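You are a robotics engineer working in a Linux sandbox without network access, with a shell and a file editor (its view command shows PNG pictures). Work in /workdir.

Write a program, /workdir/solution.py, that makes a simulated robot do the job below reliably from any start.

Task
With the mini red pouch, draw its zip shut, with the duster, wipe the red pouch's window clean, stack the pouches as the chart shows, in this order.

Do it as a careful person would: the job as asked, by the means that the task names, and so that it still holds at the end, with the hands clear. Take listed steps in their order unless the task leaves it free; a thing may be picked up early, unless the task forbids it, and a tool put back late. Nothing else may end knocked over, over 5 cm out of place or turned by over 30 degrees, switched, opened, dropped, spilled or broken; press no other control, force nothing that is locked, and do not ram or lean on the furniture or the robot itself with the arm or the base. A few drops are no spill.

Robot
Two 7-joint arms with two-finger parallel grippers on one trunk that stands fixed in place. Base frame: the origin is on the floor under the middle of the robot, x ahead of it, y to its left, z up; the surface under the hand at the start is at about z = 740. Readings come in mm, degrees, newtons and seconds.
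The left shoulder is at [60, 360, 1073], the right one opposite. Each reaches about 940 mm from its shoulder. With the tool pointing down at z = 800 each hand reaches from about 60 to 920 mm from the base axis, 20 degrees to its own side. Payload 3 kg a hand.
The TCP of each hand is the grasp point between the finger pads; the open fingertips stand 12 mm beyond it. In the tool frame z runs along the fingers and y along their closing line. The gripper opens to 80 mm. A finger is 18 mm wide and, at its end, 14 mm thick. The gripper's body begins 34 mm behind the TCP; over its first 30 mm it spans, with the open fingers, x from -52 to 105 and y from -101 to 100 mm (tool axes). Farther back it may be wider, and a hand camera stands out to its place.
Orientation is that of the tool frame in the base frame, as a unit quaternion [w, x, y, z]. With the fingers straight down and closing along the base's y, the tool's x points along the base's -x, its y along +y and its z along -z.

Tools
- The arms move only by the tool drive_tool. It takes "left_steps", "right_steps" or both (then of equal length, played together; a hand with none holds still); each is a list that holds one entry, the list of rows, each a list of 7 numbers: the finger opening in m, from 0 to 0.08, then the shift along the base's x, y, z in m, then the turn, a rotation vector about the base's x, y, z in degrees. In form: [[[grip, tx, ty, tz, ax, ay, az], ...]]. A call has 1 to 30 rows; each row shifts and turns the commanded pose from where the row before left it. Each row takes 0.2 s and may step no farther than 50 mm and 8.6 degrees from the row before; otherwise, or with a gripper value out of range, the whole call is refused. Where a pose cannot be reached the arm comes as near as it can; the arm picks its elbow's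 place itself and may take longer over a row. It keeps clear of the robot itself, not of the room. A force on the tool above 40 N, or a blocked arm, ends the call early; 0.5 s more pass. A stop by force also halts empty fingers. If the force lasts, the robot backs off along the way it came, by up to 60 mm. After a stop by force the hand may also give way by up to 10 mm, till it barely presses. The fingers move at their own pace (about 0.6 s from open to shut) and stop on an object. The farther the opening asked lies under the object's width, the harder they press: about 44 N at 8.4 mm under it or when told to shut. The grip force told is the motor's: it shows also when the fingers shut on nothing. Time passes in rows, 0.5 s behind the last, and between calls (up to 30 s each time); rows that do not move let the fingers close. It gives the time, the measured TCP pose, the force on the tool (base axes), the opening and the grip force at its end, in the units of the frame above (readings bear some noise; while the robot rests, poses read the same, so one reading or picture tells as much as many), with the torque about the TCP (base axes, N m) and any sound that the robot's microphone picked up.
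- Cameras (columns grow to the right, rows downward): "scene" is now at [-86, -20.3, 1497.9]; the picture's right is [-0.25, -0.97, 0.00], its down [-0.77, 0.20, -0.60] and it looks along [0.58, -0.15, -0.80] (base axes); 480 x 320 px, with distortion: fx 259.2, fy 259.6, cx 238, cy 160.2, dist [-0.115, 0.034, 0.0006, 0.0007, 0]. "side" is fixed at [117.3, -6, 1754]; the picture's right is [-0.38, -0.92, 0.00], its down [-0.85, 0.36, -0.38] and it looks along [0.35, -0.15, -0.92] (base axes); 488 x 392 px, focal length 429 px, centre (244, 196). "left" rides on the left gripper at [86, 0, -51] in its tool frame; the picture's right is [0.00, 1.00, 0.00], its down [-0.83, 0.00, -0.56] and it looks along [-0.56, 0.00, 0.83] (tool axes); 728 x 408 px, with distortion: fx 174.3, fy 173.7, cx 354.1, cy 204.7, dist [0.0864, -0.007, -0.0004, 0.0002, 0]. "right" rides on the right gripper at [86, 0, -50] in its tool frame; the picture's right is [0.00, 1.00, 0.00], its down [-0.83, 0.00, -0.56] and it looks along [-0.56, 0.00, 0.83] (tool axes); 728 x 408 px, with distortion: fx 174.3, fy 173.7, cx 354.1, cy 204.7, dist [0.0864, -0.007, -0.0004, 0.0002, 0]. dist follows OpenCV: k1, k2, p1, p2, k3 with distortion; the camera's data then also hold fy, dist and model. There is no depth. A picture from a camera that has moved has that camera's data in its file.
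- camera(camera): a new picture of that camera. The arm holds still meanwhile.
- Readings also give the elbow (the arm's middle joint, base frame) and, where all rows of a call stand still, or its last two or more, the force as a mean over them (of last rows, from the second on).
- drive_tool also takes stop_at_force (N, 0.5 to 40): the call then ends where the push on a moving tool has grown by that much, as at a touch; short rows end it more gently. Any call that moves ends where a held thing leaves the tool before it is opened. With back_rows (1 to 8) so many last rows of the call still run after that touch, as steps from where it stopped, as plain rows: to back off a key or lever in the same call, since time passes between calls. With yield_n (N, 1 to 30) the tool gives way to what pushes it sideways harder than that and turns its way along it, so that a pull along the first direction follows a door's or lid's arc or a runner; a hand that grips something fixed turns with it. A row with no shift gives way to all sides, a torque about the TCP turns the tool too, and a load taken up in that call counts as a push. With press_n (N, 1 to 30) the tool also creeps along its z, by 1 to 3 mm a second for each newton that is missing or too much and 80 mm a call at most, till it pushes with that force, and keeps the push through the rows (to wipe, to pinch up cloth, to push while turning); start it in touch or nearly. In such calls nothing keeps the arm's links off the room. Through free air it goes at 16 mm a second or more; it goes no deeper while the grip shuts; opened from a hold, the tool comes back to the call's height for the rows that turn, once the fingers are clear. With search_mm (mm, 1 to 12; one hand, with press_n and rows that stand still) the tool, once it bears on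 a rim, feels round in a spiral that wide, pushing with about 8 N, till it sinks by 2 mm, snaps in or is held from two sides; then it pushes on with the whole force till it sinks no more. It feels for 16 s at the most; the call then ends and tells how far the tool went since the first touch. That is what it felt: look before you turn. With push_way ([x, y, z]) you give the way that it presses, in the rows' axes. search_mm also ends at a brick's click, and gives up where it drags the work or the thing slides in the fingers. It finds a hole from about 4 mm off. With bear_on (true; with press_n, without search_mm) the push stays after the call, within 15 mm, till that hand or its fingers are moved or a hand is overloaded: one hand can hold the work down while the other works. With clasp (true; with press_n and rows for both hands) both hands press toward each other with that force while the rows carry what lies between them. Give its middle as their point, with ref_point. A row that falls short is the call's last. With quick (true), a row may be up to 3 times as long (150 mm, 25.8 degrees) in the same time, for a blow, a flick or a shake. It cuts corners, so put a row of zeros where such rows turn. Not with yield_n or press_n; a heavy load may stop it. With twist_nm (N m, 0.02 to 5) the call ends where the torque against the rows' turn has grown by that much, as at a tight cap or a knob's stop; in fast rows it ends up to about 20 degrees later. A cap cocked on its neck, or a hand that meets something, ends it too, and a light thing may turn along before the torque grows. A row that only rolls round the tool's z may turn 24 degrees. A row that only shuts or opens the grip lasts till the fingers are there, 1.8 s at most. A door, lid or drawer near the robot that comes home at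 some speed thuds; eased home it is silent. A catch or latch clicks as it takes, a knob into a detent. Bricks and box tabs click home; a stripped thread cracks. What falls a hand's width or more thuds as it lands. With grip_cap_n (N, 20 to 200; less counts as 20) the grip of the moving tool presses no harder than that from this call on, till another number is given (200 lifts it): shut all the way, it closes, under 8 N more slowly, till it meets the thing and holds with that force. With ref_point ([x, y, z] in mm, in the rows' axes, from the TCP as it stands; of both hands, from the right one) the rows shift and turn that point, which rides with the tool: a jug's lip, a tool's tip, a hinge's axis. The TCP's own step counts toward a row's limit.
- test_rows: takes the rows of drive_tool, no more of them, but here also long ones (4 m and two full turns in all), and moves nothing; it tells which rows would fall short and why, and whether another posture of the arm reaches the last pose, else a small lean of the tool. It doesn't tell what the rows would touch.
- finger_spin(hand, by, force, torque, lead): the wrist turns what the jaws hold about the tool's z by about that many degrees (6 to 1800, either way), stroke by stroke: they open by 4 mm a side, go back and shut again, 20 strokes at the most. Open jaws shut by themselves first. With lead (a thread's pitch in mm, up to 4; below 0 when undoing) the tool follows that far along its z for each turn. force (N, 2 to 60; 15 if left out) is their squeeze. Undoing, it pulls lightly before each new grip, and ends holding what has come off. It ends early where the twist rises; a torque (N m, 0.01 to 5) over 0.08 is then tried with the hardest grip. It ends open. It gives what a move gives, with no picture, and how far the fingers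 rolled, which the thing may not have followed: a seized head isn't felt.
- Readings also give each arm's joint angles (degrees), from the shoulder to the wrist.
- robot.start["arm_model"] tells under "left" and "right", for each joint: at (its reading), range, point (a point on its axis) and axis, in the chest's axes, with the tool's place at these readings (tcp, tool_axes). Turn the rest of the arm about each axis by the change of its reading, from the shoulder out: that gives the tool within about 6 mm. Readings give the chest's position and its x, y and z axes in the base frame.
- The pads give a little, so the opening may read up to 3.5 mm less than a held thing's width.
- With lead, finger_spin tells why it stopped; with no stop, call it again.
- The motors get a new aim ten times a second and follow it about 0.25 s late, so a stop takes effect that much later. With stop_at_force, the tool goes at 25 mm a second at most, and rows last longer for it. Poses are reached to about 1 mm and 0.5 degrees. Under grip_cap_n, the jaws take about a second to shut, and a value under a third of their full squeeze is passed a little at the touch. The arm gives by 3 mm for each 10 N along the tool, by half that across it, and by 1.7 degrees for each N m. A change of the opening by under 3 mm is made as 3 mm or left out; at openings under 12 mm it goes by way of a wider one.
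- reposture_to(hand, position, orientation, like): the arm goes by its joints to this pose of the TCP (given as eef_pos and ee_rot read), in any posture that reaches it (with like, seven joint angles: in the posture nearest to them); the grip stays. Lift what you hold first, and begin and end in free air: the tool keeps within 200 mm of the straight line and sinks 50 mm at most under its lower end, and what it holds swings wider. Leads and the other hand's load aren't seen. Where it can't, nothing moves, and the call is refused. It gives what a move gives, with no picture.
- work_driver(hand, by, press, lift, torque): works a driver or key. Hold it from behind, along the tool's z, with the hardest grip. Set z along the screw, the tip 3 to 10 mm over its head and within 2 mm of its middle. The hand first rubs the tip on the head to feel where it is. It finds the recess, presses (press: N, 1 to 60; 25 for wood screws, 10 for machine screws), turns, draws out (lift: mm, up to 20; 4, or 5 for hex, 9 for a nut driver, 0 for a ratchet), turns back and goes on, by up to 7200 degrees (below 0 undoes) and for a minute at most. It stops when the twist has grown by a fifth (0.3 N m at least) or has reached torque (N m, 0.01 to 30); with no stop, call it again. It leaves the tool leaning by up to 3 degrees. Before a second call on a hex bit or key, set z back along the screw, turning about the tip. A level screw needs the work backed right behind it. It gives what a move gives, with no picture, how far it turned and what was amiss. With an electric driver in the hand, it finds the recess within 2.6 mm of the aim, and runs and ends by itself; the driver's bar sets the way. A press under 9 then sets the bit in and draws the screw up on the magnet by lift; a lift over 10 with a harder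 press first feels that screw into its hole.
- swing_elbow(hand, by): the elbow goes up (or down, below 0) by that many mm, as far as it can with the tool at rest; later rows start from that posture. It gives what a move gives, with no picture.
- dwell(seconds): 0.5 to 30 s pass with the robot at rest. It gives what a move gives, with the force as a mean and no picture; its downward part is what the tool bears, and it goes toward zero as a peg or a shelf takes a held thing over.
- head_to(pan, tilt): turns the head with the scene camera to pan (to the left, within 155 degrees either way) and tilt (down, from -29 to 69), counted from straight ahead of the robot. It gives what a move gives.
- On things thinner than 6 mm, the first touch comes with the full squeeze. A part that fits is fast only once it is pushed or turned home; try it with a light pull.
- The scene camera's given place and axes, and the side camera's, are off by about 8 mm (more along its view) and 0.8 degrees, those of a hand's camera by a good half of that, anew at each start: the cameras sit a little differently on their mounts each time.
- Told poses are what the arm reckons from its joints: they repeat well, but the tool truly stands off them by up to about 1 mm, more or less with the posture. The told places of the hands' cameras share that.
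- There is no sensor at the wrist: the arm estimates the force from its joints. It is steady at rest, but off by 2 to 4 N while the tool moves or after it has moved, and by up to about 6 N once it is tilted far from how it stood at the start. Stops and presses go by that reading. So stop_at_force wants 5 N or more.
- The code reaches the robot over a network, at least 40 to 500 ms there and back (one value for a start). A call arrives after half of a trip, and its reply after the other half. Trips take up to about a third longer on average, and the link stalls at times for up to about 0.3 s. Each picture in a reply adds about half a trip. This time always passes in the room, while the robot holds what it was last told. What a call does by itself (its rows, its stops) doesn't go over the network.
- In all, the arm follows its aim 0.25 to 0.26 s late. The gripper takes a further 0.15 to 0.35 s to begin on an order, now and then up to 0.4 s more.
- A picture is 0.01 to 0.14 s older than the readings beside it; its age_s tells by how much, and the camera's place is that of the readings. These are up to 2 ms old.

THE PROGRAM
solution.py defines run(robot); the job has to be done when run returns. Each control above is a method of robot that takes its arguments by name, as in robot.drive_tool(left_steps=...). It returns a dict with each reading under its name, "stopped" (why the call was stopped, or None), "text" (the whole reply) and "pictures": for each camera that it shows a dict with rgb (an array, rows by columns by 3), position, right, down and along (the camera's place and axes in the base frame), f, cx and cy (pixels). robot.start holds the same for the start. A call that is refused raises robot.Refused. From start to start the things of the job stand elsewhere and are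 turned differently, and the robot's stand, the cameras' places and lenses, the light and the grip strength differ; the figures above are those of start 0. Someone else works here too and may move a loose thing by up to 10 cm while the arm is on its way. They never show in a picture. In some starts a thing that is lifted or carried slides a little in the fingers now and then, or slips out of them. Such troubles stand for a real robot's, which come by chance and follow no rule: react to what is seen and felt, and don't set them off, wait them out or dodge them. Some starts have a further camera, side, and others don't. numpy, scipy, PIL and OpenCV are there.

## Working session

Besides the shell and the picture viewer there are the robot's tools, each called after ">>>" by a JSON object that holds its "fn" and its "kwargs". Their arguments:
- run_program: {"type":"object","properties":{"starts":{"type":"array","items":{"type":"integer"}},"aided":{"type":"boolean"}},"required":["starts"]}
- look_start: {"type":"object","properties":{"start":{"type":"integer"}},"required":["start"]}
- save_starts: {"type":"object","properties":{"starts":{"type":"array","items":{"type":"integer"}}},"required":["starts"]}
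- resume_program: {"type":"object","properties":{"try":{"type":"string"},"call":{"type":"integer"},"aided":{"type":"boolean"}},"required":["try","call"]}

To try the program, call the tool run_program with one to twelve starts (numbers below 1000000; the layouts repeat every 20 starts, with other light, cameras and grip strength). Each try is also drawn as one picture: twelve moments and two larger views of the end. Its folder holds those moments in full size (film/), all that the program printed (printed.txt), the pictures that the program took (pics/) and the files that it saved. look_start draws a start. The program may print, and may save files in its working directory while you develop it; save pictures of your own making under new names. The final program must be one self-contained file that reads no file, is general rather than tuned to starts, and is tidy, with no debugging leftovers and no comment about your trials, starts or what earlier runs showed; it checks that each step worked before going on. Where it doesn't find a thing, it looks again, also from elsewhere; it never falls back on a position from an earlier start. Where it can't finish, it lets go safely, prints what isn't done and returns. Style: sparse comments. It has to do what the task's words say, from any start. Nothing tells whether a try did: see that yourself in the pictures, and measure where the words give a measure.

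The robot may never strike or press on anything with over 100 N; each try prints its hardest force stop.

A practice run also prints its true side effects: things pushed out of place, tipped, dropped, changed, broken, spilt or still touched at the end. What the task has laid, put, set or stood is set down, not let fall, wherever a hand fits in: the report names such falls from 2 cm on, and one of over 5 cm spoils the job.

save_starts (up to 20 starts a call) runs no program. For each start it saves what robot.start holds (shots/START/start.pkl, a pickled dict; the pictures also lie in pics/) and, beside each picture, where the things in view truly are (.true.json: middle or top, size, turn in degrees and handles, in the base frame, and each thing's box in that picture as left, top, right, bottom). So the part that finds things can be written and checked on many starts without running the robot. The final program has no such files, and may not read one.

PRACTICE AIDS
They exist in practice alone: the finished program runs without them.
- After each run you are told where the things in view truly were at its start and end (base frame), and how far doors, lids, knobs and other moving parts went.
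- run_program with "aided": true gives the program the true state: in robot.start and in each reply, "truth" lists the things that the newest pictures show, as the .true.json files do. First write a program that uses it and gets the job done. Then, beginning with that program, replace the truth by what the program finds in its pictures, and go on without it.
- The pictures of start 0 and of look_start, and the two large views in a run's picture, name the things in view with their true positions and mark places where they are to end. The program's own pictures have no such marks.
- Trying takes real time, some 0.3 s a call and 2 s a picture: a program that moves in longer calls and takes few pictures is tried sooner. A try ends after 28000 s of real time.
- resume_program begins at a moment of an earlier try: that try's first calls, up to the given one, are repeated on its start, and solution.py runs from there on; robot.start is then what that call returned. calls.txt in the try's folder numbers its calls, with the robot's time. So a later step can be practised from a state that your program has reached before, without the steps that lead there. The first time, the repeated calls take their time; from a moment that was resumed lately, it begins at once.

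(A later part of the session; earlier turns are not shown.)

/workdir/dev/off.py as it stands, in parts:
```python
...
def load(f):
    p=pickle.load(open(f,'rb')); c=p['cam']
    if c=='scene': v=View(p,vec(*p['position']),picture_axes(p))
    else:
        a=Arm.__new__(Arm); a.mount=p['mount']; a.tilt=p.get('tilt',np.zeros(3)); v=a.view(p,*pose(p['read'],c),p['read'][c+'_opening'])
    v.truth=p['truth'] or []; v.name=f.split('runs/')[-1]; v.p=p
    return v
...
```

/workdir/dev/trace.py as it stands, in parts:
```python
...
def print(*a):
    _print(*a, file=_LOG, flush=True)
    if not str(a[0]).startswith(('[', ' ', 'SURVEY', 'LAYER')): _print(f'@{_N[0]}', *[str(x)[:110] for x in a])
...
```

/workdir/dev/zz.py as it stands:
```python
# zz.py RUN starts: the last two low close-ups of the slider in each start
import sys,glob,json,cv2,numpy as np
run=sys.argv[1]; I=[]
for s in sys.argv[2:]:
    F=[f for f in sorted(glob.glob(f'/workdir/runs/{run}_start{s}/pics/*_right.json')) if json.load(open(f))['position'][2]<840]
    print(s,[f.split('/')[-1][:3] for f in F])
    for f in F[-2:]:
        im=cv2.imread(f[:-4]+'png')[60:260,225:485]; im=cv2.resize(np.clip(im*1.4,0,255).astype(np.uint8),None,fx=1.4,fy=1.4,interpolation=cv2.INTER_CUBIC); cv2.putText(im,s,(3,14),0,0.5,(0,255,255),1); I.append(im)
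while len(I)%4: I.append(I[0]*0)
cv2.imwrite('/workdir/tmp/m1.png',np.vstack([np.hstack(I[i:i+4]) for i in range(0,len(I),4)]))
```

View /workdir/tmp/m1.png

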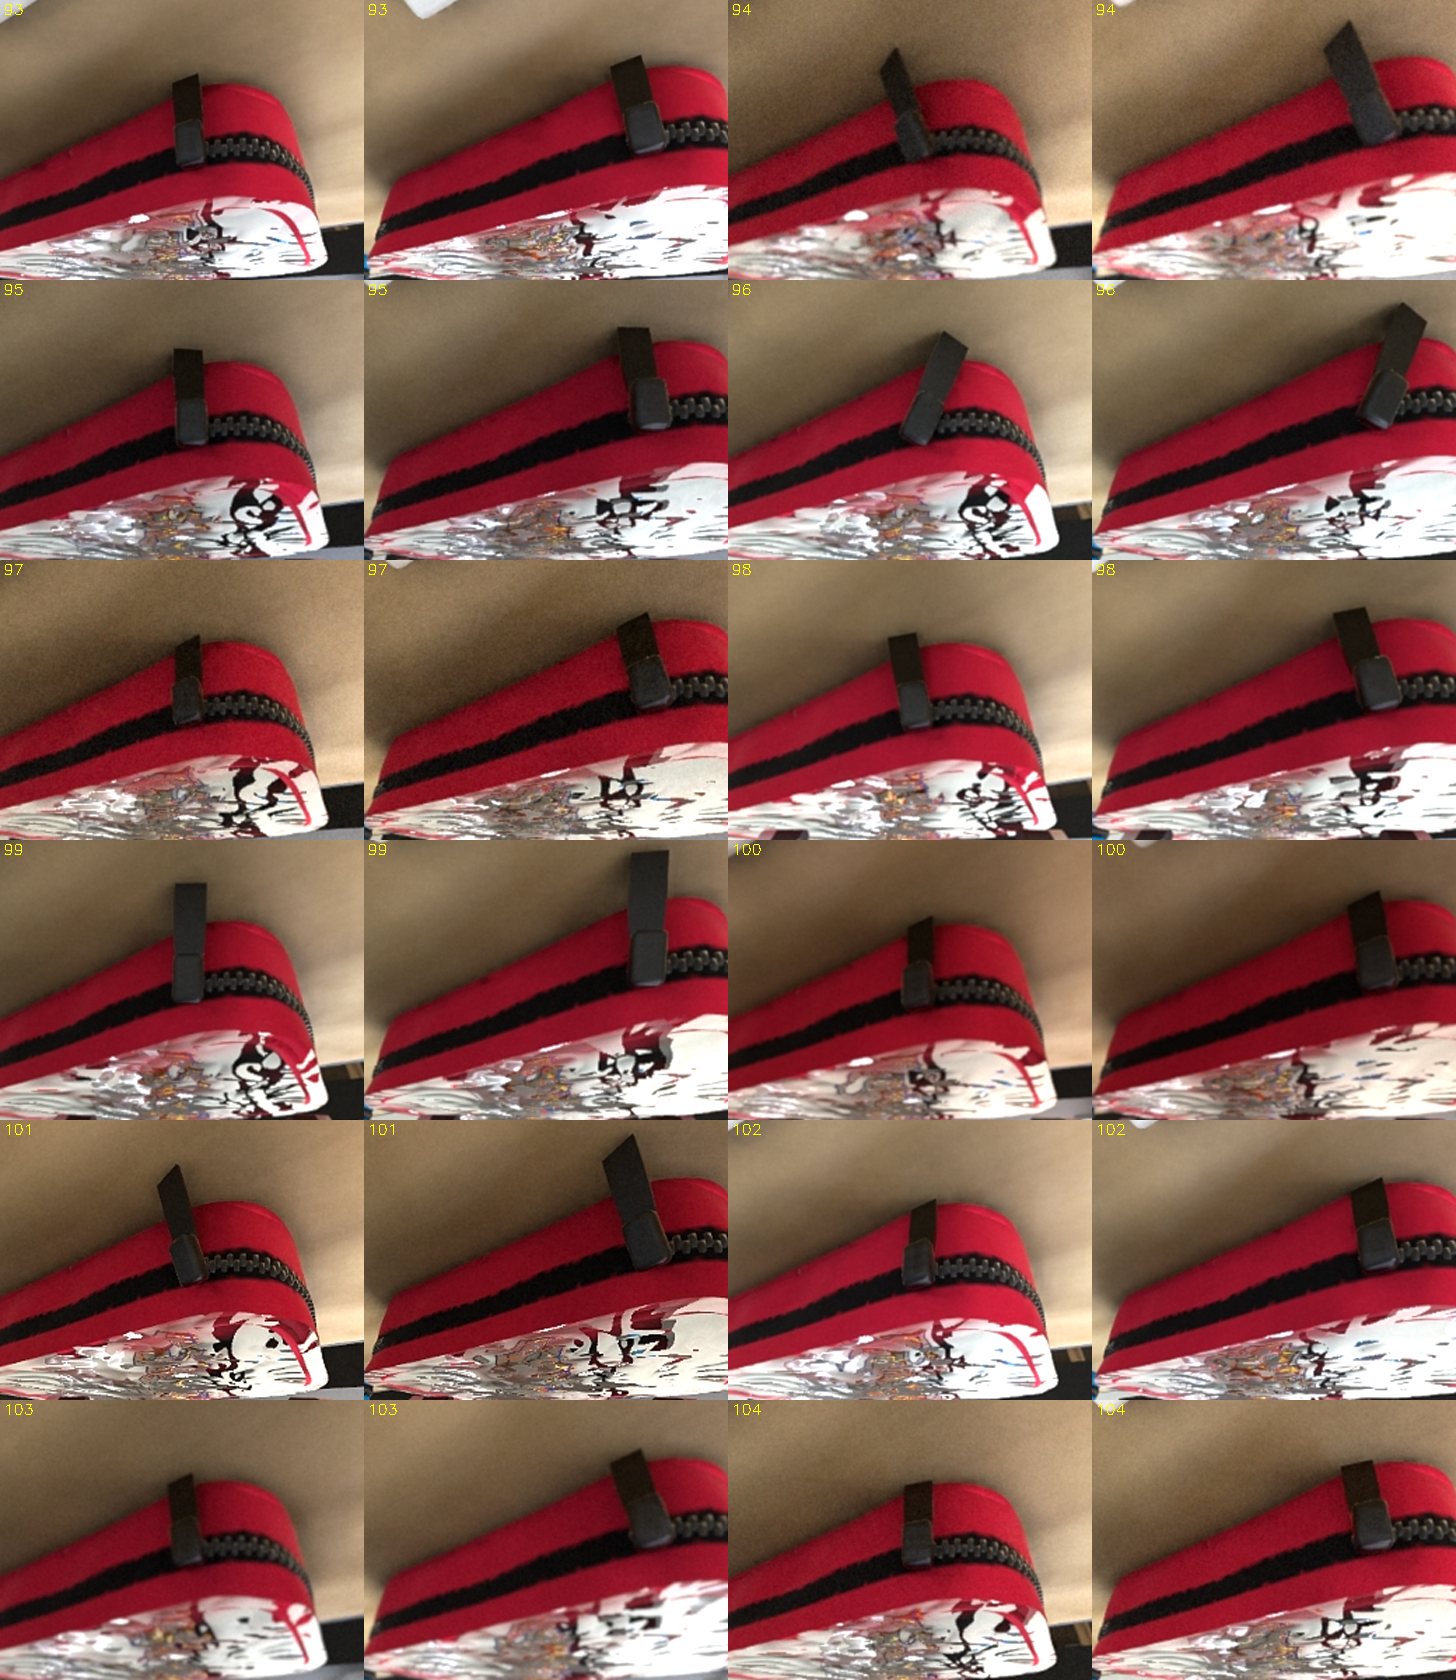

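>>> {"fn": "run_program", "kwargs": {"starts": [105,106,107,108,109,110,111,112,113,114,115,116]}}

```text
start 105: the program ran to its end; ended at 601 s after 281 calls; force stops 0; side effects: none; picture: runs/059_start105/film.png
truly, at the start (base frame, mm): mini red pouch middle [467.0, -42.0, 768.0]; duster middle [470.0, -270.0, 751.0], its own corners [[519.0, -322.0, 750.0], [520.0, -218.0, 750.0], [421.0, -218.0, 750.0], [420.0, -322.0, 750.0]], 100% lying open; packing card middle [625.0, -294.0, 804.0], turned 0.0 degrees; packing card middle [625.0, -330.0, 804.0], turned 0.0 degrees; packing card middle [625.0, -366.0, 804.0], turned 0.0 degrees; packing card middle [625.0, -402.0, 804.0], turned 0.0 degrees; mini blue pouch middle [480.0, 228.0, 761.0]; mini blue pouch middle [645.0, 253.0, 761.0]; mini blue pouch middle [645.0, 66.0, 761.0]; white stacking plate middle [640.0, -145.0, 753.0], turned -90.0 degrees; pouch batch board middle [555.0, -40.0, 755.0], turned -90.0 degrees
truly, at the end (base frame, mm): mini red pouch middle [636.0, -144.0, 854.0]; duster middle [468.0, -271.0, 756.0], its own corners [[523.0, -276.0, 753.0], [507.0, -260.0, 750.0], [434.0, -265.0, 750.0], [438.0, -297.0, 750.0]], 52% lying open; packing card middle [638.0, -143.0, 833.0], turned 90.0 degrees; packing card middle [643.0, -141.0, 783.0], turned 87.0 degrees; packing card middle [640.0, -142.0, 758.0], turned 89.0 degrees; packing card middle [630.0, -139.0, 808.0], turned 79.0 degrees; mini blue pouch middle [637.0, -141.0, 821.0]; mini blue pouch middle [629.0, -152.0, 796.0]; mini blue pouch middle [646.0, -150.0, 772.0]; white stacking plate middle [641.0, -145.0, 753.0], turned -90.0 degrees; door lever middle [822.0, 611.0, 1021.0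], turned to -0.0 degrees (shut 0.0, open 40.0)
truly, parts that move: door lever turns from 0 (shut) to 40 (open) degrees: -0 at the start, -0 to -0 on the way, -0 at the end

start 106: the program ran to its end; ended at 597 s after 276 calls; force stops 0; side effects: none; picture: runs/059_start106/film.png
truly, at the start (base frame, mm): mini red pouch middle [467.0, -42.0, 768.0]; duster middle [470.0, -270.0, 751.0], its own corners [[519.0, -322.0, 750.0], [520.0, -217.0, 750.0], [421.0, -218.0, 750.0], [420.0, -322.0, 750.0]], 100% lying open; packing card middle [625.0, -293.0, 804.0], turned 0.0 degrees; packing card middle [625.0, -329.0, 804.0], turned 0.0 degrees; packing card middle [625.0, -365.0, 804.0], turned 0.0 degrees; packing card middle [625.0, -401.0, 804.0], turned 0.0 degrees; mini blue pouch middle [480.0, 228.0, 761.0]; mini blue pouch middle [645.0, 253.0, 761.0]; mini blue pouch middle [645.0, 66.0, 761.0]; white stacking plate middle [668.0, -141.0, 753.0], turned -102.0 degrees; pouch batch board middle [555.0, -40.0, 755.0], turned -90.0 degrees
truly, at the end (base frame, mm): mini red pouch middle [664.0, -138.0, 853.0]; duster middle [470.0, -266.0, 759.0], its own corners [[485.0, -308.0, 755.0], [514.0, -235.0, 750.0], [417.0, -240.0, 750.0], [456.0, -284.0, 762.0]], 56% lying open; packing card middle [668.0, -140.0, 833.0], turned 79.0 degrees; packing card middle [671.0, -141.0, 782.0], turned 78.0 degrees; packing card middle [673.0, -140.0, 807.0], turned 79.0 degrees; packing card middle [670.0, -137.0, 758.0], turned 79.0 degrees; mini blue pouch middle [669.0, -142.0, 821.0]; mini blue pouch middle [674.0, -144.0, 795.0]; mini blue pouch middle [673.0, -142.0, 771.0]; white stacking plate middle [670.0, -142.0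, 753.0], turned -101.0 degrees; door lever middle [822.0, 612.0, 1021.0], turned to -0.0 degrees (shut 0.0, open 40.0)
truly, parts that move: door lever turns from 0 (shut) to 40 (open) degrees: -0 at the start, -0 to -0 on the way, -0 at the end

start 107: the program ran to its end; ended at 532 s after 251 calls; force stops 0; side effects: none; picture: runs/059_start107/film.png
truly, at the start (base frame, mm): mini red pouch middle [467.0, -142.0, 768.0]; duster middle [470.0, -370.0, 751.0], its own corners [[519.0, -422.0, 750.0], [520.0, -317.0, 750.0], [421.0, -318.0, 750.0], [420.0, -422.0, 750.0]], 100% lying open; packing card middle [625.0, -393.0, 804.0], turned 0.0 degrees; packing card middle [625.0, -429.0, 804.0], turned 0.0 degrees; packing card middle [625.0, -465.0, 804.0], turned 0.0 degrees; packing card middle [625.0, -501.0, 804.0], turned 0.0 degrees; mini blue pouch middle [480.0, 128.0, 761.0]; mini blue pouch middle [645.0, 153.0, 761.0]; mini blue pouch middle [645.0, -34.0, 761.0]; white stacking plate middle [628.0, -239.0, 753.0], turned -80.0 degrees; pouch batch board middle [555.0, -140.0, 755.0], turned -90.0 degrees
truly, at the end (base frame, mm): mini red pouch middle [624.0, -235.0, 853.0]; duster middle [464.0, -368.0, 756.0], its own corners [[513.0, -389.0, 750.0], [510.0, -340.0, 750.0], [418.0, -336.0, 750.0], [430.0, -365.0, 750.0]], 53% lying open; packing card middle [631.0, -233.0, 832.0], turned 97.0 degrees; packing card middle [632.0, -237.0, 782.0], turned 99.0 degrees; packing card middle [619.0, -239.0, 758.0], turned 96.0 degrees; packing card middle [629.0, -233.0, 807.0], turned 99.0 degrees; mini blue pouch middle [631.0, -233.0, 820.0]; mini blue pouch middle [629.0, -232.0, 795.0]; mini blue pouch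 middle [633.0, -239.0, 771.0]; white stacking plate middle [631.0, -240.0, 753.0], turned -81.0 degrees; door lever middle [822.0, 512.0, 1021.0], turned to -0.0 degrees (shut 0.0, open 40.0)
truly, parts that move: door lever turns from 0 (shut) to 40 (open) degrees: -0 at the start, -0 to -0 on the way, -0 at the end

start 108: the program ran to its end; ended at 574 s after 251 calls; force stops 0; side effects: none; picture: runs/059_start108/film.png
truly, at the start (base frame, mm): mini red pouch middle [367.0, -92.0, 768.0]; duster middle [370.0, -320.0, 751.0], its own corners [[419.0, -372.0, 750.0], [420.0, -267.0, 750.0], [321.0, -268.0, 750.0], [320.0, -372.0, 750.0]], 100% lying open; packing card middle [525.0, -344.0, 804.0], turned 0.0 degrees; packing card middle [525.0, -380.0, 804.0], turned 0.0 degrees; packing card middle [525.0, -416.0, 804.0], turned 0.0 degrees; packing card middle [525.0, -452.0, 804.0], turned 0.0 degrees; mini blue pouch middle [380.0, 178.0, 761.0]; mini blue pouch middle [545.0, 203.0, 761.0]; mini blue pouch middle [545.0, 16.0, 761.0]; white stacking plate middle [556.0, -199.0, 753.0], turned 45.0 degrees; pouch batch board middle [455.0, -90.0, 755.0], turned -90.0 degrees
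truly, at the end (base frame, mm): mini red pouch middle [556.0, -189.0, 857.0]; duster middle [379.0, -311.0, 757.0], its own corners [[429.0, -338.0, 750.0], [427.0, -274.0, 750.0], [343.0, -279.0, 759.0], [333.0, -354.0, 754.0]], 68% lying open; packing card middle [562.0, -190.0, 836.0], turned 44.0 degrees; packing card middle [561.0, -198.0, 783.0], turned 45.0 degrees; packing card middle [556.0, -195.0, 758.0], turned 44.0 degrees; packing card middle [566.0, -196.0, 810.0], turned 45.0 degrees; mini blue pouch middle [560.0, -196.0, 823.0]; mini blue pouch middle [561.0, -204.0, 798.0]; mini blue pouch middle [558.0, -201.0, 771.0]; white stacking plate middle [557.0, -199.0, 753.0], turned 45.0 degrees; door lever middle [722.0, 562.0, 1021.0], turned to -0.0 degrees (shut 0.0, open 40.0); door middle [722.0, 850.0, 999.0], turned to 0.0 degrees (shut 0.0, open 100.0)
truly, parts that move: door turns from 0 (shut) to 100 (open) degrees: 0 at the start, 0 to 0 on the way, 0 at the end; door lever turns from 0 (shut) to 40 (open) degrees: -0 at the start, -0 to -0 on the way, -0 at the end
add_layer: a finger met the cards

start 109: the program ran to its end; ended at 604 s after 266 calls; force stops 0; side effects: none; picture: runs/059_start109/film.png
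truly, at the start (base frame, mm): mini red pouch middle [567.0, -42.0, 768.0]; duster middle [570.0, -270.0, 751.0], its own corners [[619.0, -322.0, 750.0], [620.0, -217.0, 750.0], [521.0, -218.0, 750.0], [520.0, -322.0, 750.0]], 100% lying open; packing card middle [725.0, -293.0, 804.0], turned 0.0 degrees; packing card middle [725.0, -329.0, 804.0], turned 0.0 degrees; packing card middle [725.0, -365.0, 804.0], turned 0.0 degrees; packing card middle [725.0, -401.0, 804.0], turned 0.0 degrees; mini blue pouch middle [580.0, 228.0, 761.0]; mini blue pouch middle [745.0, 253.0, 761.0]; mini blue pouch middle [745.0, 66.0, 761.0]; white stacking plate middle [740.0, -145.0, 753.0], turned -90.0 degrees; pouch batch board middle [655.0, -40.0, 755.0], turned -90.0 degrees
truly, at the end (base frame, mm): mini red pouch middle [734.0, -141.0, 858.0]; duster middle [576.0, -262.0, 758.0], its own corners [[621.0, -301.0, 751.0], [619.0, -234.0, 752.0], [561.0, -252.0, 750.0], [529.0, -305.0, 750.0]], 67% lying open; packing card middle [740.0, -139.0, 838.0], turned 90.0 degrees; packing card middle [745.0, -143.0, 783.0], turned 92.0 degrees; packing card middle [737.0, -141.0, 758.0], turned 90.0 degrees; packing card middle [742.0, -141.0, 808.0], turned 91.0 degrees; mini blue pouch middle [741.0, -142.0, 825.0]; mini blue pouch middle [743.0, -141.0, 796.0]; mini blue pouch middle [751.0, -147.0, 772.0]; white stacking plate middle [742.0, -144.0, 753.0], turned -90.0 degrees
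truly, parts that move: door lever turns from 0 (shut) to 40 (open) degrees: -0 at the start, -0 to -0 on the way, -0 at the end

start 110: the program ran to its end; ended at 562 s after 273 calls; force stops 0; side effects: none; picture: runs/059_start110/film.png
truly, at the start (base frame, mm): mini red pouch middle [517.0, -92.0, 768.0]; duster middle [520.0, -320.0, 751.0], its own corners [[569.0, -372.0, 750.0], [570.0, -267.0, 750.0], [471.0, -268.0, 750.0], [470.0, -372.0, 750.0]], 100% lying open; packing card middle [675.0, -343.0, 804.0], turned 0.0 degrees; packing card middle [675.0, -379.0, 804.0], turned 0.0 degrees; packing card middle [675.0, -415.0, 804.0], turned 0.0 degrees; packing card middle [675.0, -451.0, 804.0], turned 0.0 degrees; mini blue pouch middle [530.0, 178.0, 761.0]; mini blue pouch middle [695.0, 203.0, 761.0]; mini blue pouch middle [695.0, 16.0, 761.0]; white stacking plate middle [690.0, -195.0, 753.0], turned -90.0 degrees; pouch batch board middle [605.0, -90.0, 755.0], turned -90.0 degrees
truly, at the end (base frame, mm): mini red pouch middle [682.0, -190.0, 855.0]; duster middle [528.0, -317.0, 755.0], its own corners [[580.0, -355.0, 752.0], [562.0, -284.0, 750.0], [489.0, -274.0, 752.0], [516.0, -328.0, 750.0]], 67% lying open; packing card middle [686.0, -188.0, 835.0], turned 89.0 degrees; packing card middle [688.0, -192.0, 783.0], turned 90.0 degrees; packing card middle [687.0, -192.0, 758.0], turned 90.0 degrees; packing card middle [686.0, -190.0, 809.0], turned 91.0 degrees; mini blue pouch middle [686.0, -193.0, 822.0]; mini blue pouch middle [693.0, -193.0, 797.0]; mini blue pouch middle [692.0, -194.0, 771.0]; white stacking plate middle [690.0, -195.0, 753.0], turned -90.0 degrees
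truly, parts that move: door lever turns from 0 (shut) to 40 (open) degrees: -0 at the start, -0 to -0 on the way, -0 at the end

start 111: the program ran to its end; ended at 538 s after 252 calls; force stops 0; side effects: none; picture: runs/059_start111/film.png
truly, at the start (base frame, mm): mini red pouch middle [517.0, -192.0, 768.0]; duster middle [520.0, -420.0, 751.0], its own corners [[569.0, -472.0, 750.0], [570.0, -367.0, 750.0], [471.0, -368.0, 750.0], [470.0, -472.0, 750.0]], 100% lying open; packing card middle [675.0, -443.0, 804.0], turned 0.0 degrees; packing card middle [675.0, -479.0, 804.0], turned 0.0 degrees; packing card middle [675.0, -515.0, 804.0], turned 0.0 degrees; packing card middle [675.0, -551.0, 804.0], turned 0.0 degrees; mini blue pouch middle [530.0, 78.0, 761.0]; mini blue pouch middle [695.0, 103.0, 761.0]; mini blue pouch middle [695.0, -84.0, 761.0]; white stacking plate middle [690.0, -295.0, 753.0], turned -90.0 degrees; pouch batch board middle [605.0, -190.0, 755.0], turned -90.0 degrees
truly, at the end (base frame, mm): mini red pouch middle [687.0, -294.0, 853.0]; duster middle [526.0, -414.0, 758.0], its own corners [[574.0, -422.0, 750.0], [574.0, -404.0, 751.0], [484.0, -376.0, 750.0], [506.0, -404.0, 750.0]], 47% lying open; packing card middle [687.0, -295.0, 832.0], turned 84.0 degrees; packing card middle [694.0, -292.0, 808.0], turned 90.0 degrees; packing card middle [693.0, -292.0, 758.0], turned 90.0 degrees; packing card middle [692.0, -291.0, 783.0], turned 90.0 degrees; mini blue pouch middle [682.0, -295.0, 821.0]; mini blue pouch middle [692.0, -296.0, 796.0]; mini blue pouch middle [695.0, -293.0, 771.0]; white stacking plate middle [691.0, -295.0, 753.0], turned -90.0 degrees
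truly, parts that move: door lever turns from 0 (shut) to 40 (open) degrees: -0 at the start, -0 to -0 on the way, -0 at the end

start 112: the program ran to its end; ended at 649 s after 258 calls; force stops 0; side effects: none; picture: runs/059_start112/film.png
truly, at the start (base frame, mm): mini red pouch middle [467.0, -142.0, 768.0]; duster middle [470.0, -370.0, 751.0], its own corners [[519.0, -422.0, 750.0], [520.0, -317.0, 750.0], [421.0, -318.0, 750.0], [420.0, -422.0, 750.0]], 100% lying open; packing card middle [625.0, -393.0, 804.0], turned 0.0 degrees; packing card middle [625.0, -429.0, 804.0], turned 0.0 degrees; packing card middle [625.0, -465.0, 804.0], turned 0.0 degrees; packing card middle [625.0, -501.0, 804.0], turned 0.0 degrees; mini blue pouch middle [480.0, 128.0, 761.0]; mini blue pouch middle [645.0, 153.0, 761.0]; mini blue pouch middle [645.0, -34.0, 761.0]; white stacking plate middle [680.0, -268.0, 753.0], turned 93.0 degrees; pouch batch board middle [555.0, -140.0, 755.0], turned -90.0 degrees
truly, at the end (base frame, mm): mini red pouch middle [677.0, -265.0, 854.0]; duster middle [471.0, -379.0, 758.0], its own corners [[499.0, -414.0, 750.0], [521.0, -362.0, 750.0], [443.0, -373.0, 750.0], [455.0, -385.0, 750.0]], 42% lying open; packing card middle [695.0, -262.0, 833.0], turned 84.0 degrees; packing card middle [680.0, -262.0, 783.0], turned 93.0 degrees; packing card middle [682.0, -263.0, 808.0], turned 92.0 degrees; packing card middle [678.0, -263.0, 758.0], turned 92.0 degrees; mini blue pouch middle [694.0, -263.0, 821.0]; mini blue pouch middle [679.0, -266.0, 796.0]; mini blue pouch middle [681.0, -266.0, 771.0]; white stacking plate middle [681.0, -268.0, 753.0], turned 93.0 degrees; door lever middle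 [822.0, 512.0, 1021.0], turned to -0.0 degrees (shut 0.0, open 40.0)
truly, parts that move: door lever turns from 0 (shut) to 40 (open) degrees: -0 at the start, -0 to -0 on the way, -0 at the end

start 113: the program ran to its end; ended at 518 s after 254 calls; force stops 0; side effects: none; picture: runs/059_start113/film.png
truly, at the start (base frame, mm): mini red pouch middle [467.0, -142.0, 768.0]; duster middle [470.0, -370.0, 751.0], its own corners [[519.0, -422.0, 750.0], [520.0, -317.0, 750.0], [421.0, -318.0, 750.0], [420.0, -422.0, 750.0]], 100% lying open; packing card middle [625.0, -393.0, 804.0], turned 0.0 degrees; packing card middle [625.0, -429.0, 804.0], turned 0.0 degrees; packing card middle [625.0, -465.0, 804.0], turned 0.0 degrees; packing card middle [625.0, -501.0, 804.0], turned 0.0 degrees; mini blue pouch middle [480.0, 128.0, 761.0]; mini blue pouch middle [645.0, 153.0, 761.0]; mini blue pouch middle [645.0, -34.0, 761.0]; white stacking plate middle [640.0, -245.0, 753.0], turned -90.0 degrees; pouch batch board middle [555.0, -140.0, 755.0], turned -90.0 degrees
truly, at the end (base frame, mm): mini red pouch middle [634.0, -241.0, 853.0]; duster middle [477.0, -391.0, 758.0], its own corners [[526.0, -403.0, 750.0], [502.0, -367.0, 750.0], [464.0, -387.0, 752.0], [444.0, -409.0, 750.0]], 46% lying open; packing card middle [637.0, -244.0, 833.0], turned 90.0 degrees; packing card middle [641.0, -243.0, 782.0], turned 91.0 degrees; packing card middle [638.0, -240.0, 807.0], turned 91.0 degrees; packing card middle [642.0, -241.0, 758.0], turned 91.0 degrees; mini blue pouch middle [638.0, -243.0, 820.0]; mini blue pouch middle [639.0, -243.0, 795.0]; mini blue pouch middle [644.0, -244.0, 771.0]; white stacking plate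 middle [642.0, -245.0, 753.0], turned -90.0 degrees; door lever middle [822.0, 512.0, 1021.0], turned to -0.0 degrees (shut 0.0, open 40.0)
truly, parts that move: door lever turns from 0 (shut) to 40 (open) degrees: -0 at the start, -0 to -0 on the way, -0 at the end

start 114: the program ran to its end; ended at 505 s after 245 calls; force stops 0; side effects: none; picture: runs/059_start114/film.png
truly, at the start (base frame, mm): mini red pouch middle [417.0, -142.0, 768.0]; duster middle [420.0, -370.0, 751.0], its own corners [[469.0, -422.0, 750.0], [470.0, -317.0, 750.0], [371.0, -318.0, 750.0], [370.0, -422.0, 750.0]], 100% lying open; packing card middle [575.0, -394.0, 804.0], turned 0.0 degrees; packing card middle [575.0, -430.0, 804.0], turned 0.0 degrees; packing card middle [575.0, -466.0, 804.0], turned 0.0 degrees; packing card middle [575.0, -502.0, 804.0], turned 0.0 degrees; mini blue pouch middle [430.0, 128.0, 761.0]; mini blue pouch middle [595.0, 153.0, 761.0]; mini blue pouch middle [595.0, -34.0, 761.0]; white stacking plate middle [590.0, -245.0, 753.0], turned -90.0 degrees; pouch batch board middle [505.0, -140.0, 755.0], turned -90.0 degrees
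truly, at the end (base frame, mm): mini red pouch middle [585.0, -241.0, 854.0]; duster middle [416.0, -366.0, 756.0], its own corners [[454.0, -416.0, 750.0], [459.0, -327.0, 750.0], [379.0, -328.0, 752.0], [382.0, -389.0, 750.0]], 67% lying open; packing card middle [588.0, -246.0, 834.0], turned 90.0 degrees; packing card middle [592.0, -245.0, 783.0], turned 90.0 degrees; packing card middle [588.0, -244.0, 758.0], turned 91.0 degrees; packing card middle [592.0, -245.0, 808.0], turned 90.0 degrees; mini blue pouch middle [588.0, -245.0, 821.0]; mini blue pouch middle [592.0, -246.0, 796.0]; mini blue pouch middle [595.0, -245.0, 771.0]; white stacking plate middle [591.0, -245.0, 753.0], turned -90.0 degrees; door lever middle [772.0, 512.0, 1021.0], turned to -0.0 degrees (shut 0.0, open 40.0); door middle [772.0, 800.0, 999.0], turned to 0.0 degrees (shut 0.0, open 100.0)
truly, parts that move: door lever turns from 0 (shut) to 40 (open) degrees: -0 at the start, -0 to -0 on the way, -0 at the end; door turns from 0 (shut) to 100 (open) degrees: 0 at the start, 0 to 0 on the way, 0 at the end

start 115: the program ran to its end; ended at 635 s after 260 calls; force stops 0; side effects: none; picture: runs/059_start115/film.png
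truly, at the start (base frame, mm): mini red pouch middle [417.0, -42.0, 768.0]; duster middle [420.0, -270.0, 751.0], its own corners [[469.0, -322.0, 750.0], [470.0, -217.0, 750.0], [371.0, -218.0, 750.0], [370.0, -322.0, 750.0]], 100% lying open; packing card middle [575.0, -294.0, 804.0], turned 0.0 degrees; packing card middle [575.0, -330.0, 804.0], turned 0.0 degrees; packing card middle [575.0, -366.0, 804.0], turned 0.0 degrees; packing card middle [575.0, -402.0, 804.0], turned 0.0 degrees; mini blue pouch middle [430.0, 228.0, 761.0]; mini blue pouch middle [595.0, 253.0, 761.0]; mini blue pouch middle [595.0, 66.0, 761.0]; white stacking plate middle [590.0, -145.0, 753.0], turned -90.0 degrees; pouch batch board middle [505.0, -40.0, 755.0], turned -90.0 degrees
truly, at the end (base frame, mm): mini red pouch middle [586.0, -143.0, 853.0]; duster middle [420.0, -270.0, 756.0], its own corners [[471.0, -288.0, 750.0], [468.0, -252.0, 750.0], [372.0, -233.0, 750.0], [398.0, -273.0, 750.0]], 57% lying open; packing card middle [598.0, -140.0, 833.0], turned 85.0 degrees; packing card middle [592.0, -140.0, 783.0], turned 90.0 degrees; packing card middle [590.0, -141.0, 758.0], turned 90.0 degrees; packing card middle [589.0, -142.0, 808.0], turned 91.0 degrees; mini blue pouch middle [598.0, -141.0, 820.0]; mini blue pouch middle [589.0, -142.0, 796.0]; mini blue pouch middle [594.0, -143.0, 771.0]; white stacking plate middle [590.0, -145.0, 753.0], turned -90.0 degrees; door lever middle [772.0, 612.0, 1021.0], turned to -0.0 degrees (shut 0.0, open 40.0)
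truly, parts that move: door lever turns from 0 (shut) to 40 (open) degrees: -0 at the start, -0 to -0 on the way, -0 at the end

start 116: the program ran to its end; ended at 627 s after 293 calls; force stops 0; side effects: none; picture: runs/059_start116/film.png
truly, at the start (base frame, mm): mini red pouch middle [517.0, -42.0, 768.0]; duster middle [520.0, -270.0, 751.0], its own corners [[569.0, -322.0, 750.0], [570.0, -217.0, 750.0], [471.0, -218.0, 750.0], [470.0, -322.0, 750.0]], 100% lying open; packing card middle [675.0, -293.0, 804.0], turned 0.0 degrees; packing card middle [675.0, -329.0, 804.0], turned 0.0 degrees; packing card middle [675.0, -365.0, 804.0], turned 0.0 degrees; packing card middle [675.0, -401.0, 804.0], turned 0.0 degrees; mini blue pouch middle [530.0, 228.0, 761.0]; mini blue pouch middle [695.0, 253.0, 761.0]; mini blue pouch middle [695.0, 66.0, 761.0]; white stacking plate middle [690.0, -145.0, 753.0], turned -90.0 degrees; pouch batch board middle [605.0, -40.0, 755.0], turned -90.0 degrees
truly, at the end (base frame, mm): mini red pouch middle [688.0, -148.0, 854.0]; duster middle [522.0, -275.0, 756.0], its own corners [[571.0, -317.0, 752.0], [566.0, -260.0, 750.0], [485.0, -229.0, 767.0], [497.0, -295.0, 751.0]], 74% lying open; packing card middle [692.0, -149.0, 833.0], turned 89.0 degrees; packing card middle [696.0, -141.0, 783.0], turned 90.0 degrees; packing card middle [692.0, -146.0, 758.0], turned 89.0 degrees; packing card middle [694.0, -145.0, 808.0], turned 89.0 degrees; mini blue pouch middle [692.0, -150.0, 821.0]; mini blue pouch middle [694.0, -145.0, 796.0]; mini blue pouch middle [697.0, -155.0, 771.0]; white stacking plate middle [690.0, -145.0, 753.0], turned -90.0 degrees
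truly, parts that move: door lever turns from 0 (shut) to 40 (open) degrees: -0 at the start, -0 to -0 on the way, -0 at the end
add_layer: stopped (right hand): the held thing left the tool; the commanded pose is now the measured one
```

```bash
cd /workdir; for d in runs/059_*; do if [ -s $d/printed.txt ]; then echo "== $d"; cut -c1-140 $d/printed.txt; fi; done; python dev/zz.py 059 105 106 107 108 109 110 111 112 113 114 115 116
```

```text
== runs/059_start108
add_layer: a finger met the cards
== runs/059_start116
add_layer: stopped (right hand): the held thing left the tool; the commanded pose is now the measured one
105 ['064', '067']
106 ['067', '070']
107 ['064', '067']
108 ['066', '068']
109 ['065', '068']
110 ['064', '067']
111 ['065', '068']
112 ['069', '071']
113 ['063', '066']
114 ['063', '066']
115 ['067', '069']
116 ['064', '067']
```

View /workdir/tmp/m1.png

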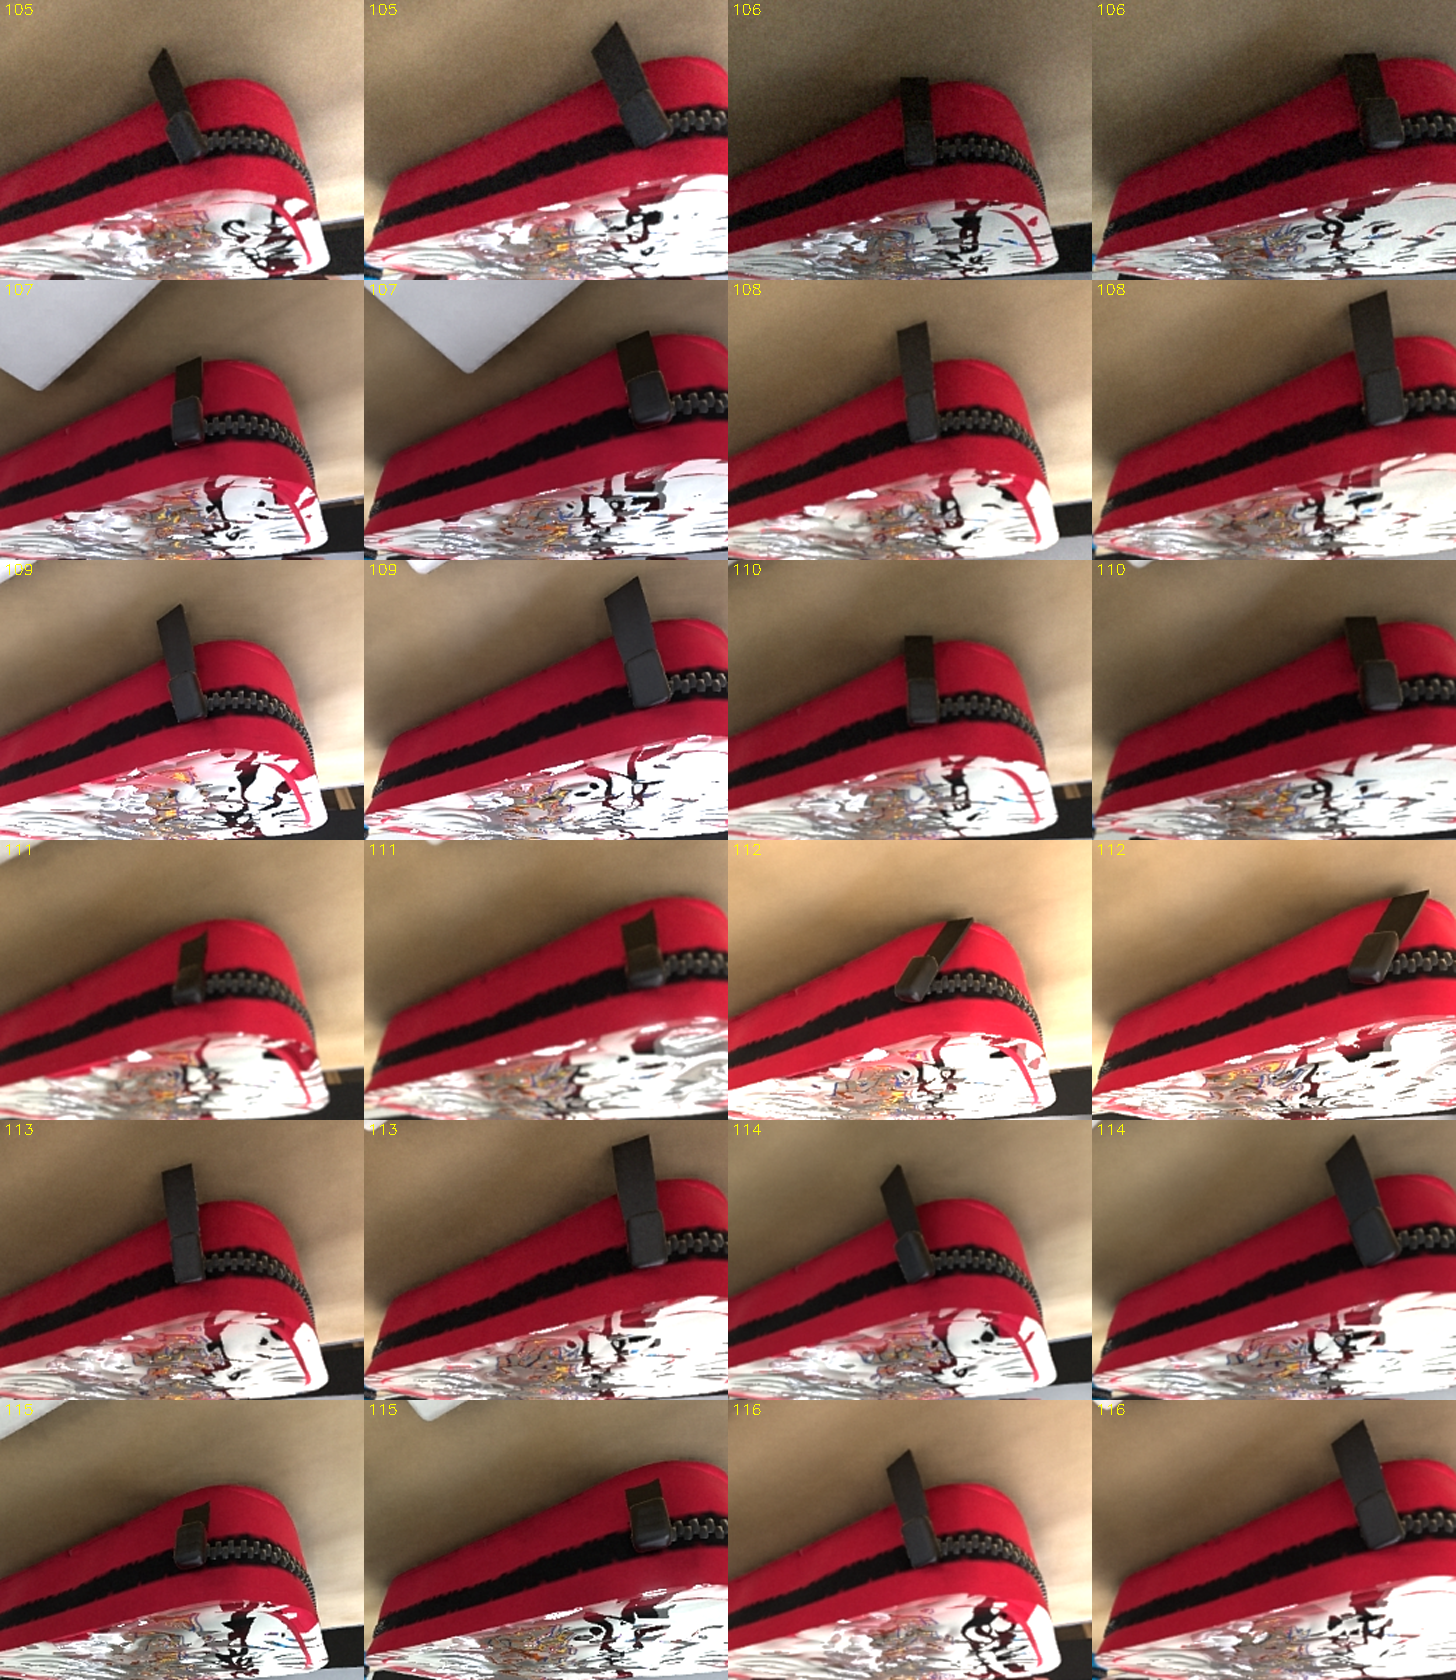

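```bash
cd /workdir && python - <<'EOF'
import glob,json
for s in (108,116):
    print(s)
    for f in sorted(glob.glob(f'runs/059_start{s}/pics/*.json')):
        n=int(f.split('/')[-1][:3])
        if n>=128:
            j=json.load(open(f)); print(' ',f.split('/')[-1][:5],[round(v) for v in j['position']],end=';')
    print()
EOF
```

```text
108
  137_r [339, -325, 951];  139_r [512, -203, 986];  141_r [409, -307, 1048];  148_r [520, -237, 1031];  159_r [514, -200, 968];  163_r [548, -31, 943];  174_r [513, -200, 951];  176_r [409, -308, 1048];  183_r [519, -237, 1031];  190_r [514, -201, 994];  197_r [514, -202, 994];  201_r [547, 157, 942];  212_r [515, -200, 979];  214_r [408, -308, 1047];  221_r [520, -238, 1030];  227_r [514, -201, 1021];  235_r [514, -202, 1020];  237_r [382, 128, 942];  247_r [516, -200, 1005];  249_r [409, -308, 1047];  258_r [409, -307, 1048];  264_r [521, -233, 1032];  271_r [512, -199, 1048];  278_r [513, -199, 1048];  280_r [388, -116, 953];  290_r [515, -197, 1044];
116
  136_r [479, -277, 954];  138_r [651, -152, 989];  140_r [584, -249, 1051];  154_r [651, -152, 971];  156_r [651, -152, 971];  158_r [684, -124, 972];  168_r [652, -152, 972];  172_r [691, 7, 946];  183_r [652, -152, 956];  185_r [583, -250, 1052];  192_r [694, -206, 1030];  205_r [653, -153, 998];  213_r [653, -153, 998];  215_r [608, 106, 946];  218_l [700, 306, 944];  231_r [655, -149, 998];  234_r [693, 4, 946];  245_r [654, -150, 982];  247_r [582, -250, 1051];  253_r [690, -201, 1031];  266_r [651, -152, 1024];  274_r [651, -152, 1025];  281_r [651, -152, 1024];  284_r [531, 167, 945];  294_r [653, -152, 1009];  296_r [583, -250, 1052];  302_r [691, -203, 1030];  315_r [652, -152, 1050];  322_r [652, -151, 1051];  324_r [533, -75, 958];  334_r [653, -154, 1046];
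```

```bash
cd /workdir && python - <<'EOF'
import cv2,numpy as np
I=[]
for s,n in ((116,140),(116,154),(116,158),(116,168),(108,249),(108,258)):
    im=cv2.imread(f'runs/059_start{s}/pics/{n}_right.png'); cv2.putText(im,f'{s} pic {n}',(5,18),0,0.6,(0,255,255),2); I.append(im)
cv2.imwrite('tmp/retries_059.png',np.vstack([np.hstack(I[i:i+2]) for i in (0,2,4)]))
EOF
cmp solution.py tmp/solution_055.py && cmp solution.py runs/059_start116/solution.py && echo "final file is the tested one"
```

```text
final file is the tested one
```

View /workdir/tmp/retries_059.png

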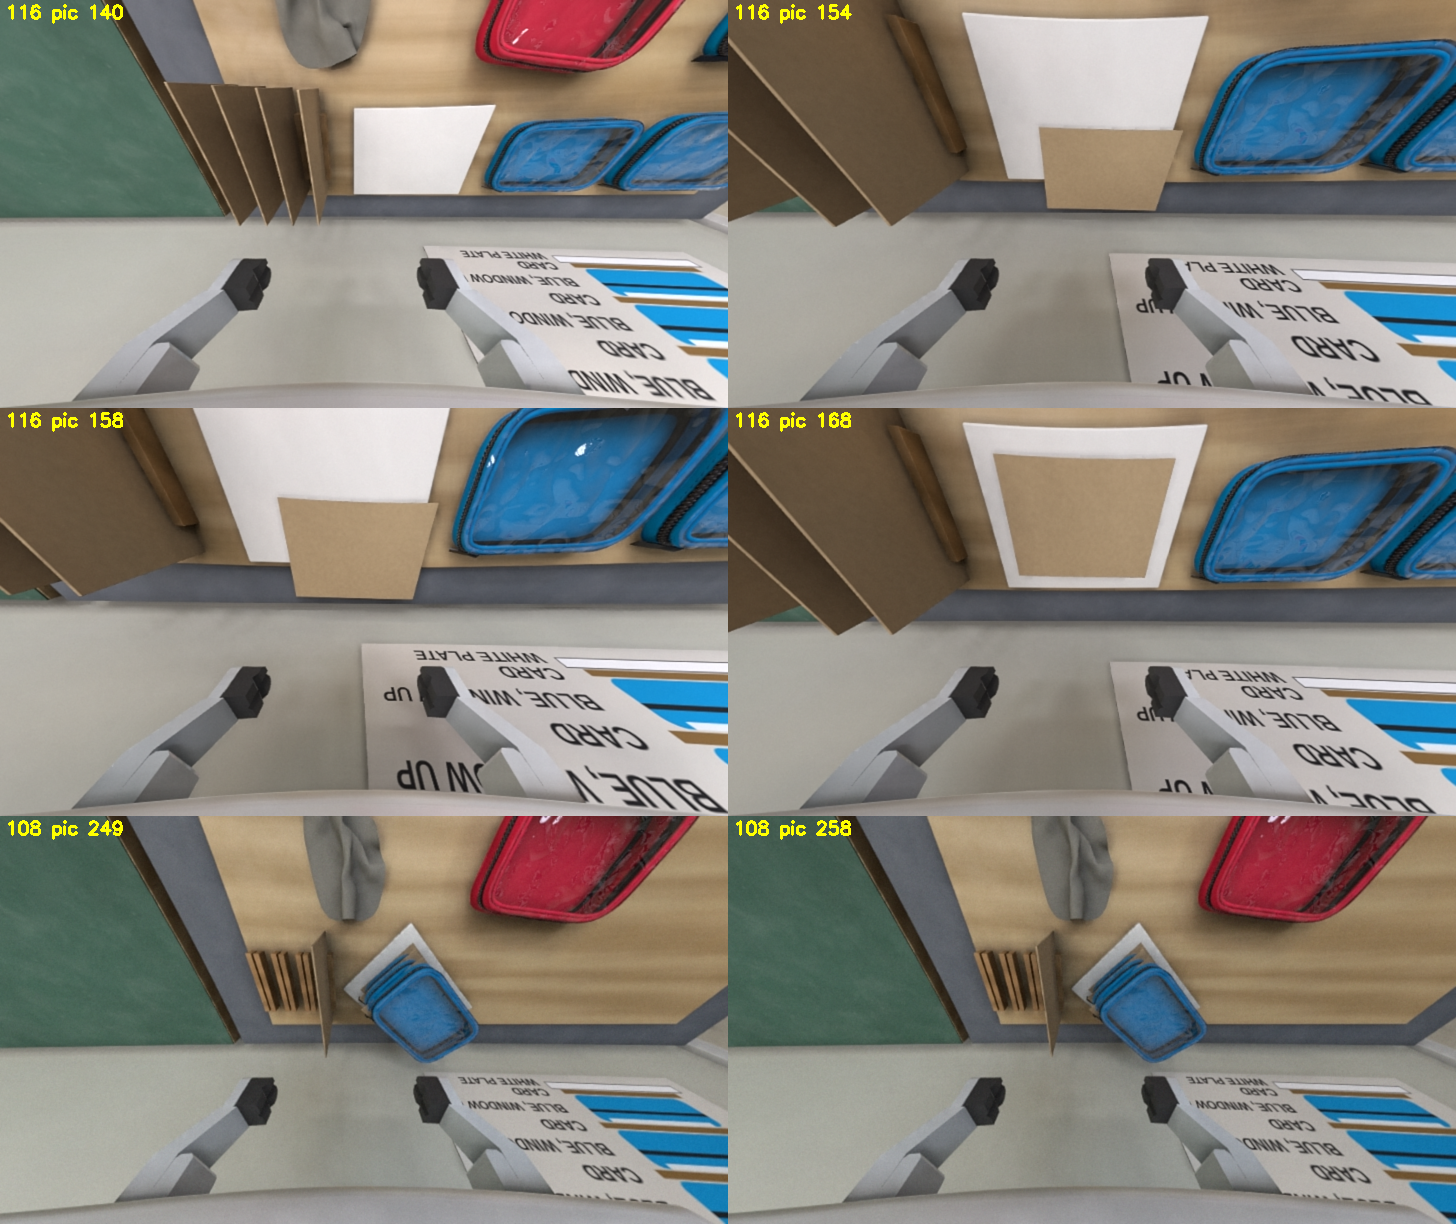

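View /workdir/runs/059_start116/film.png

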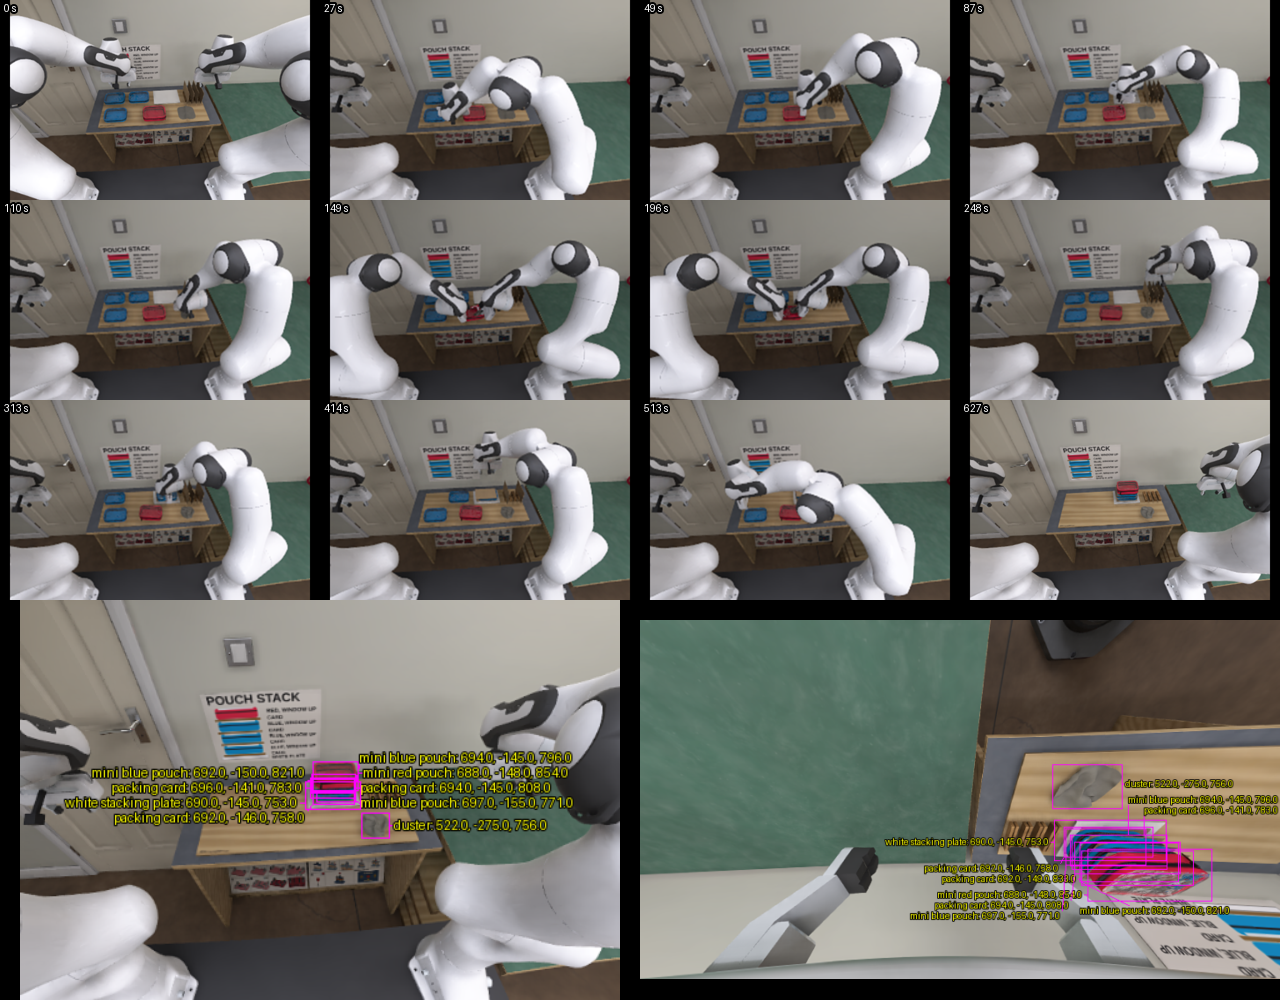

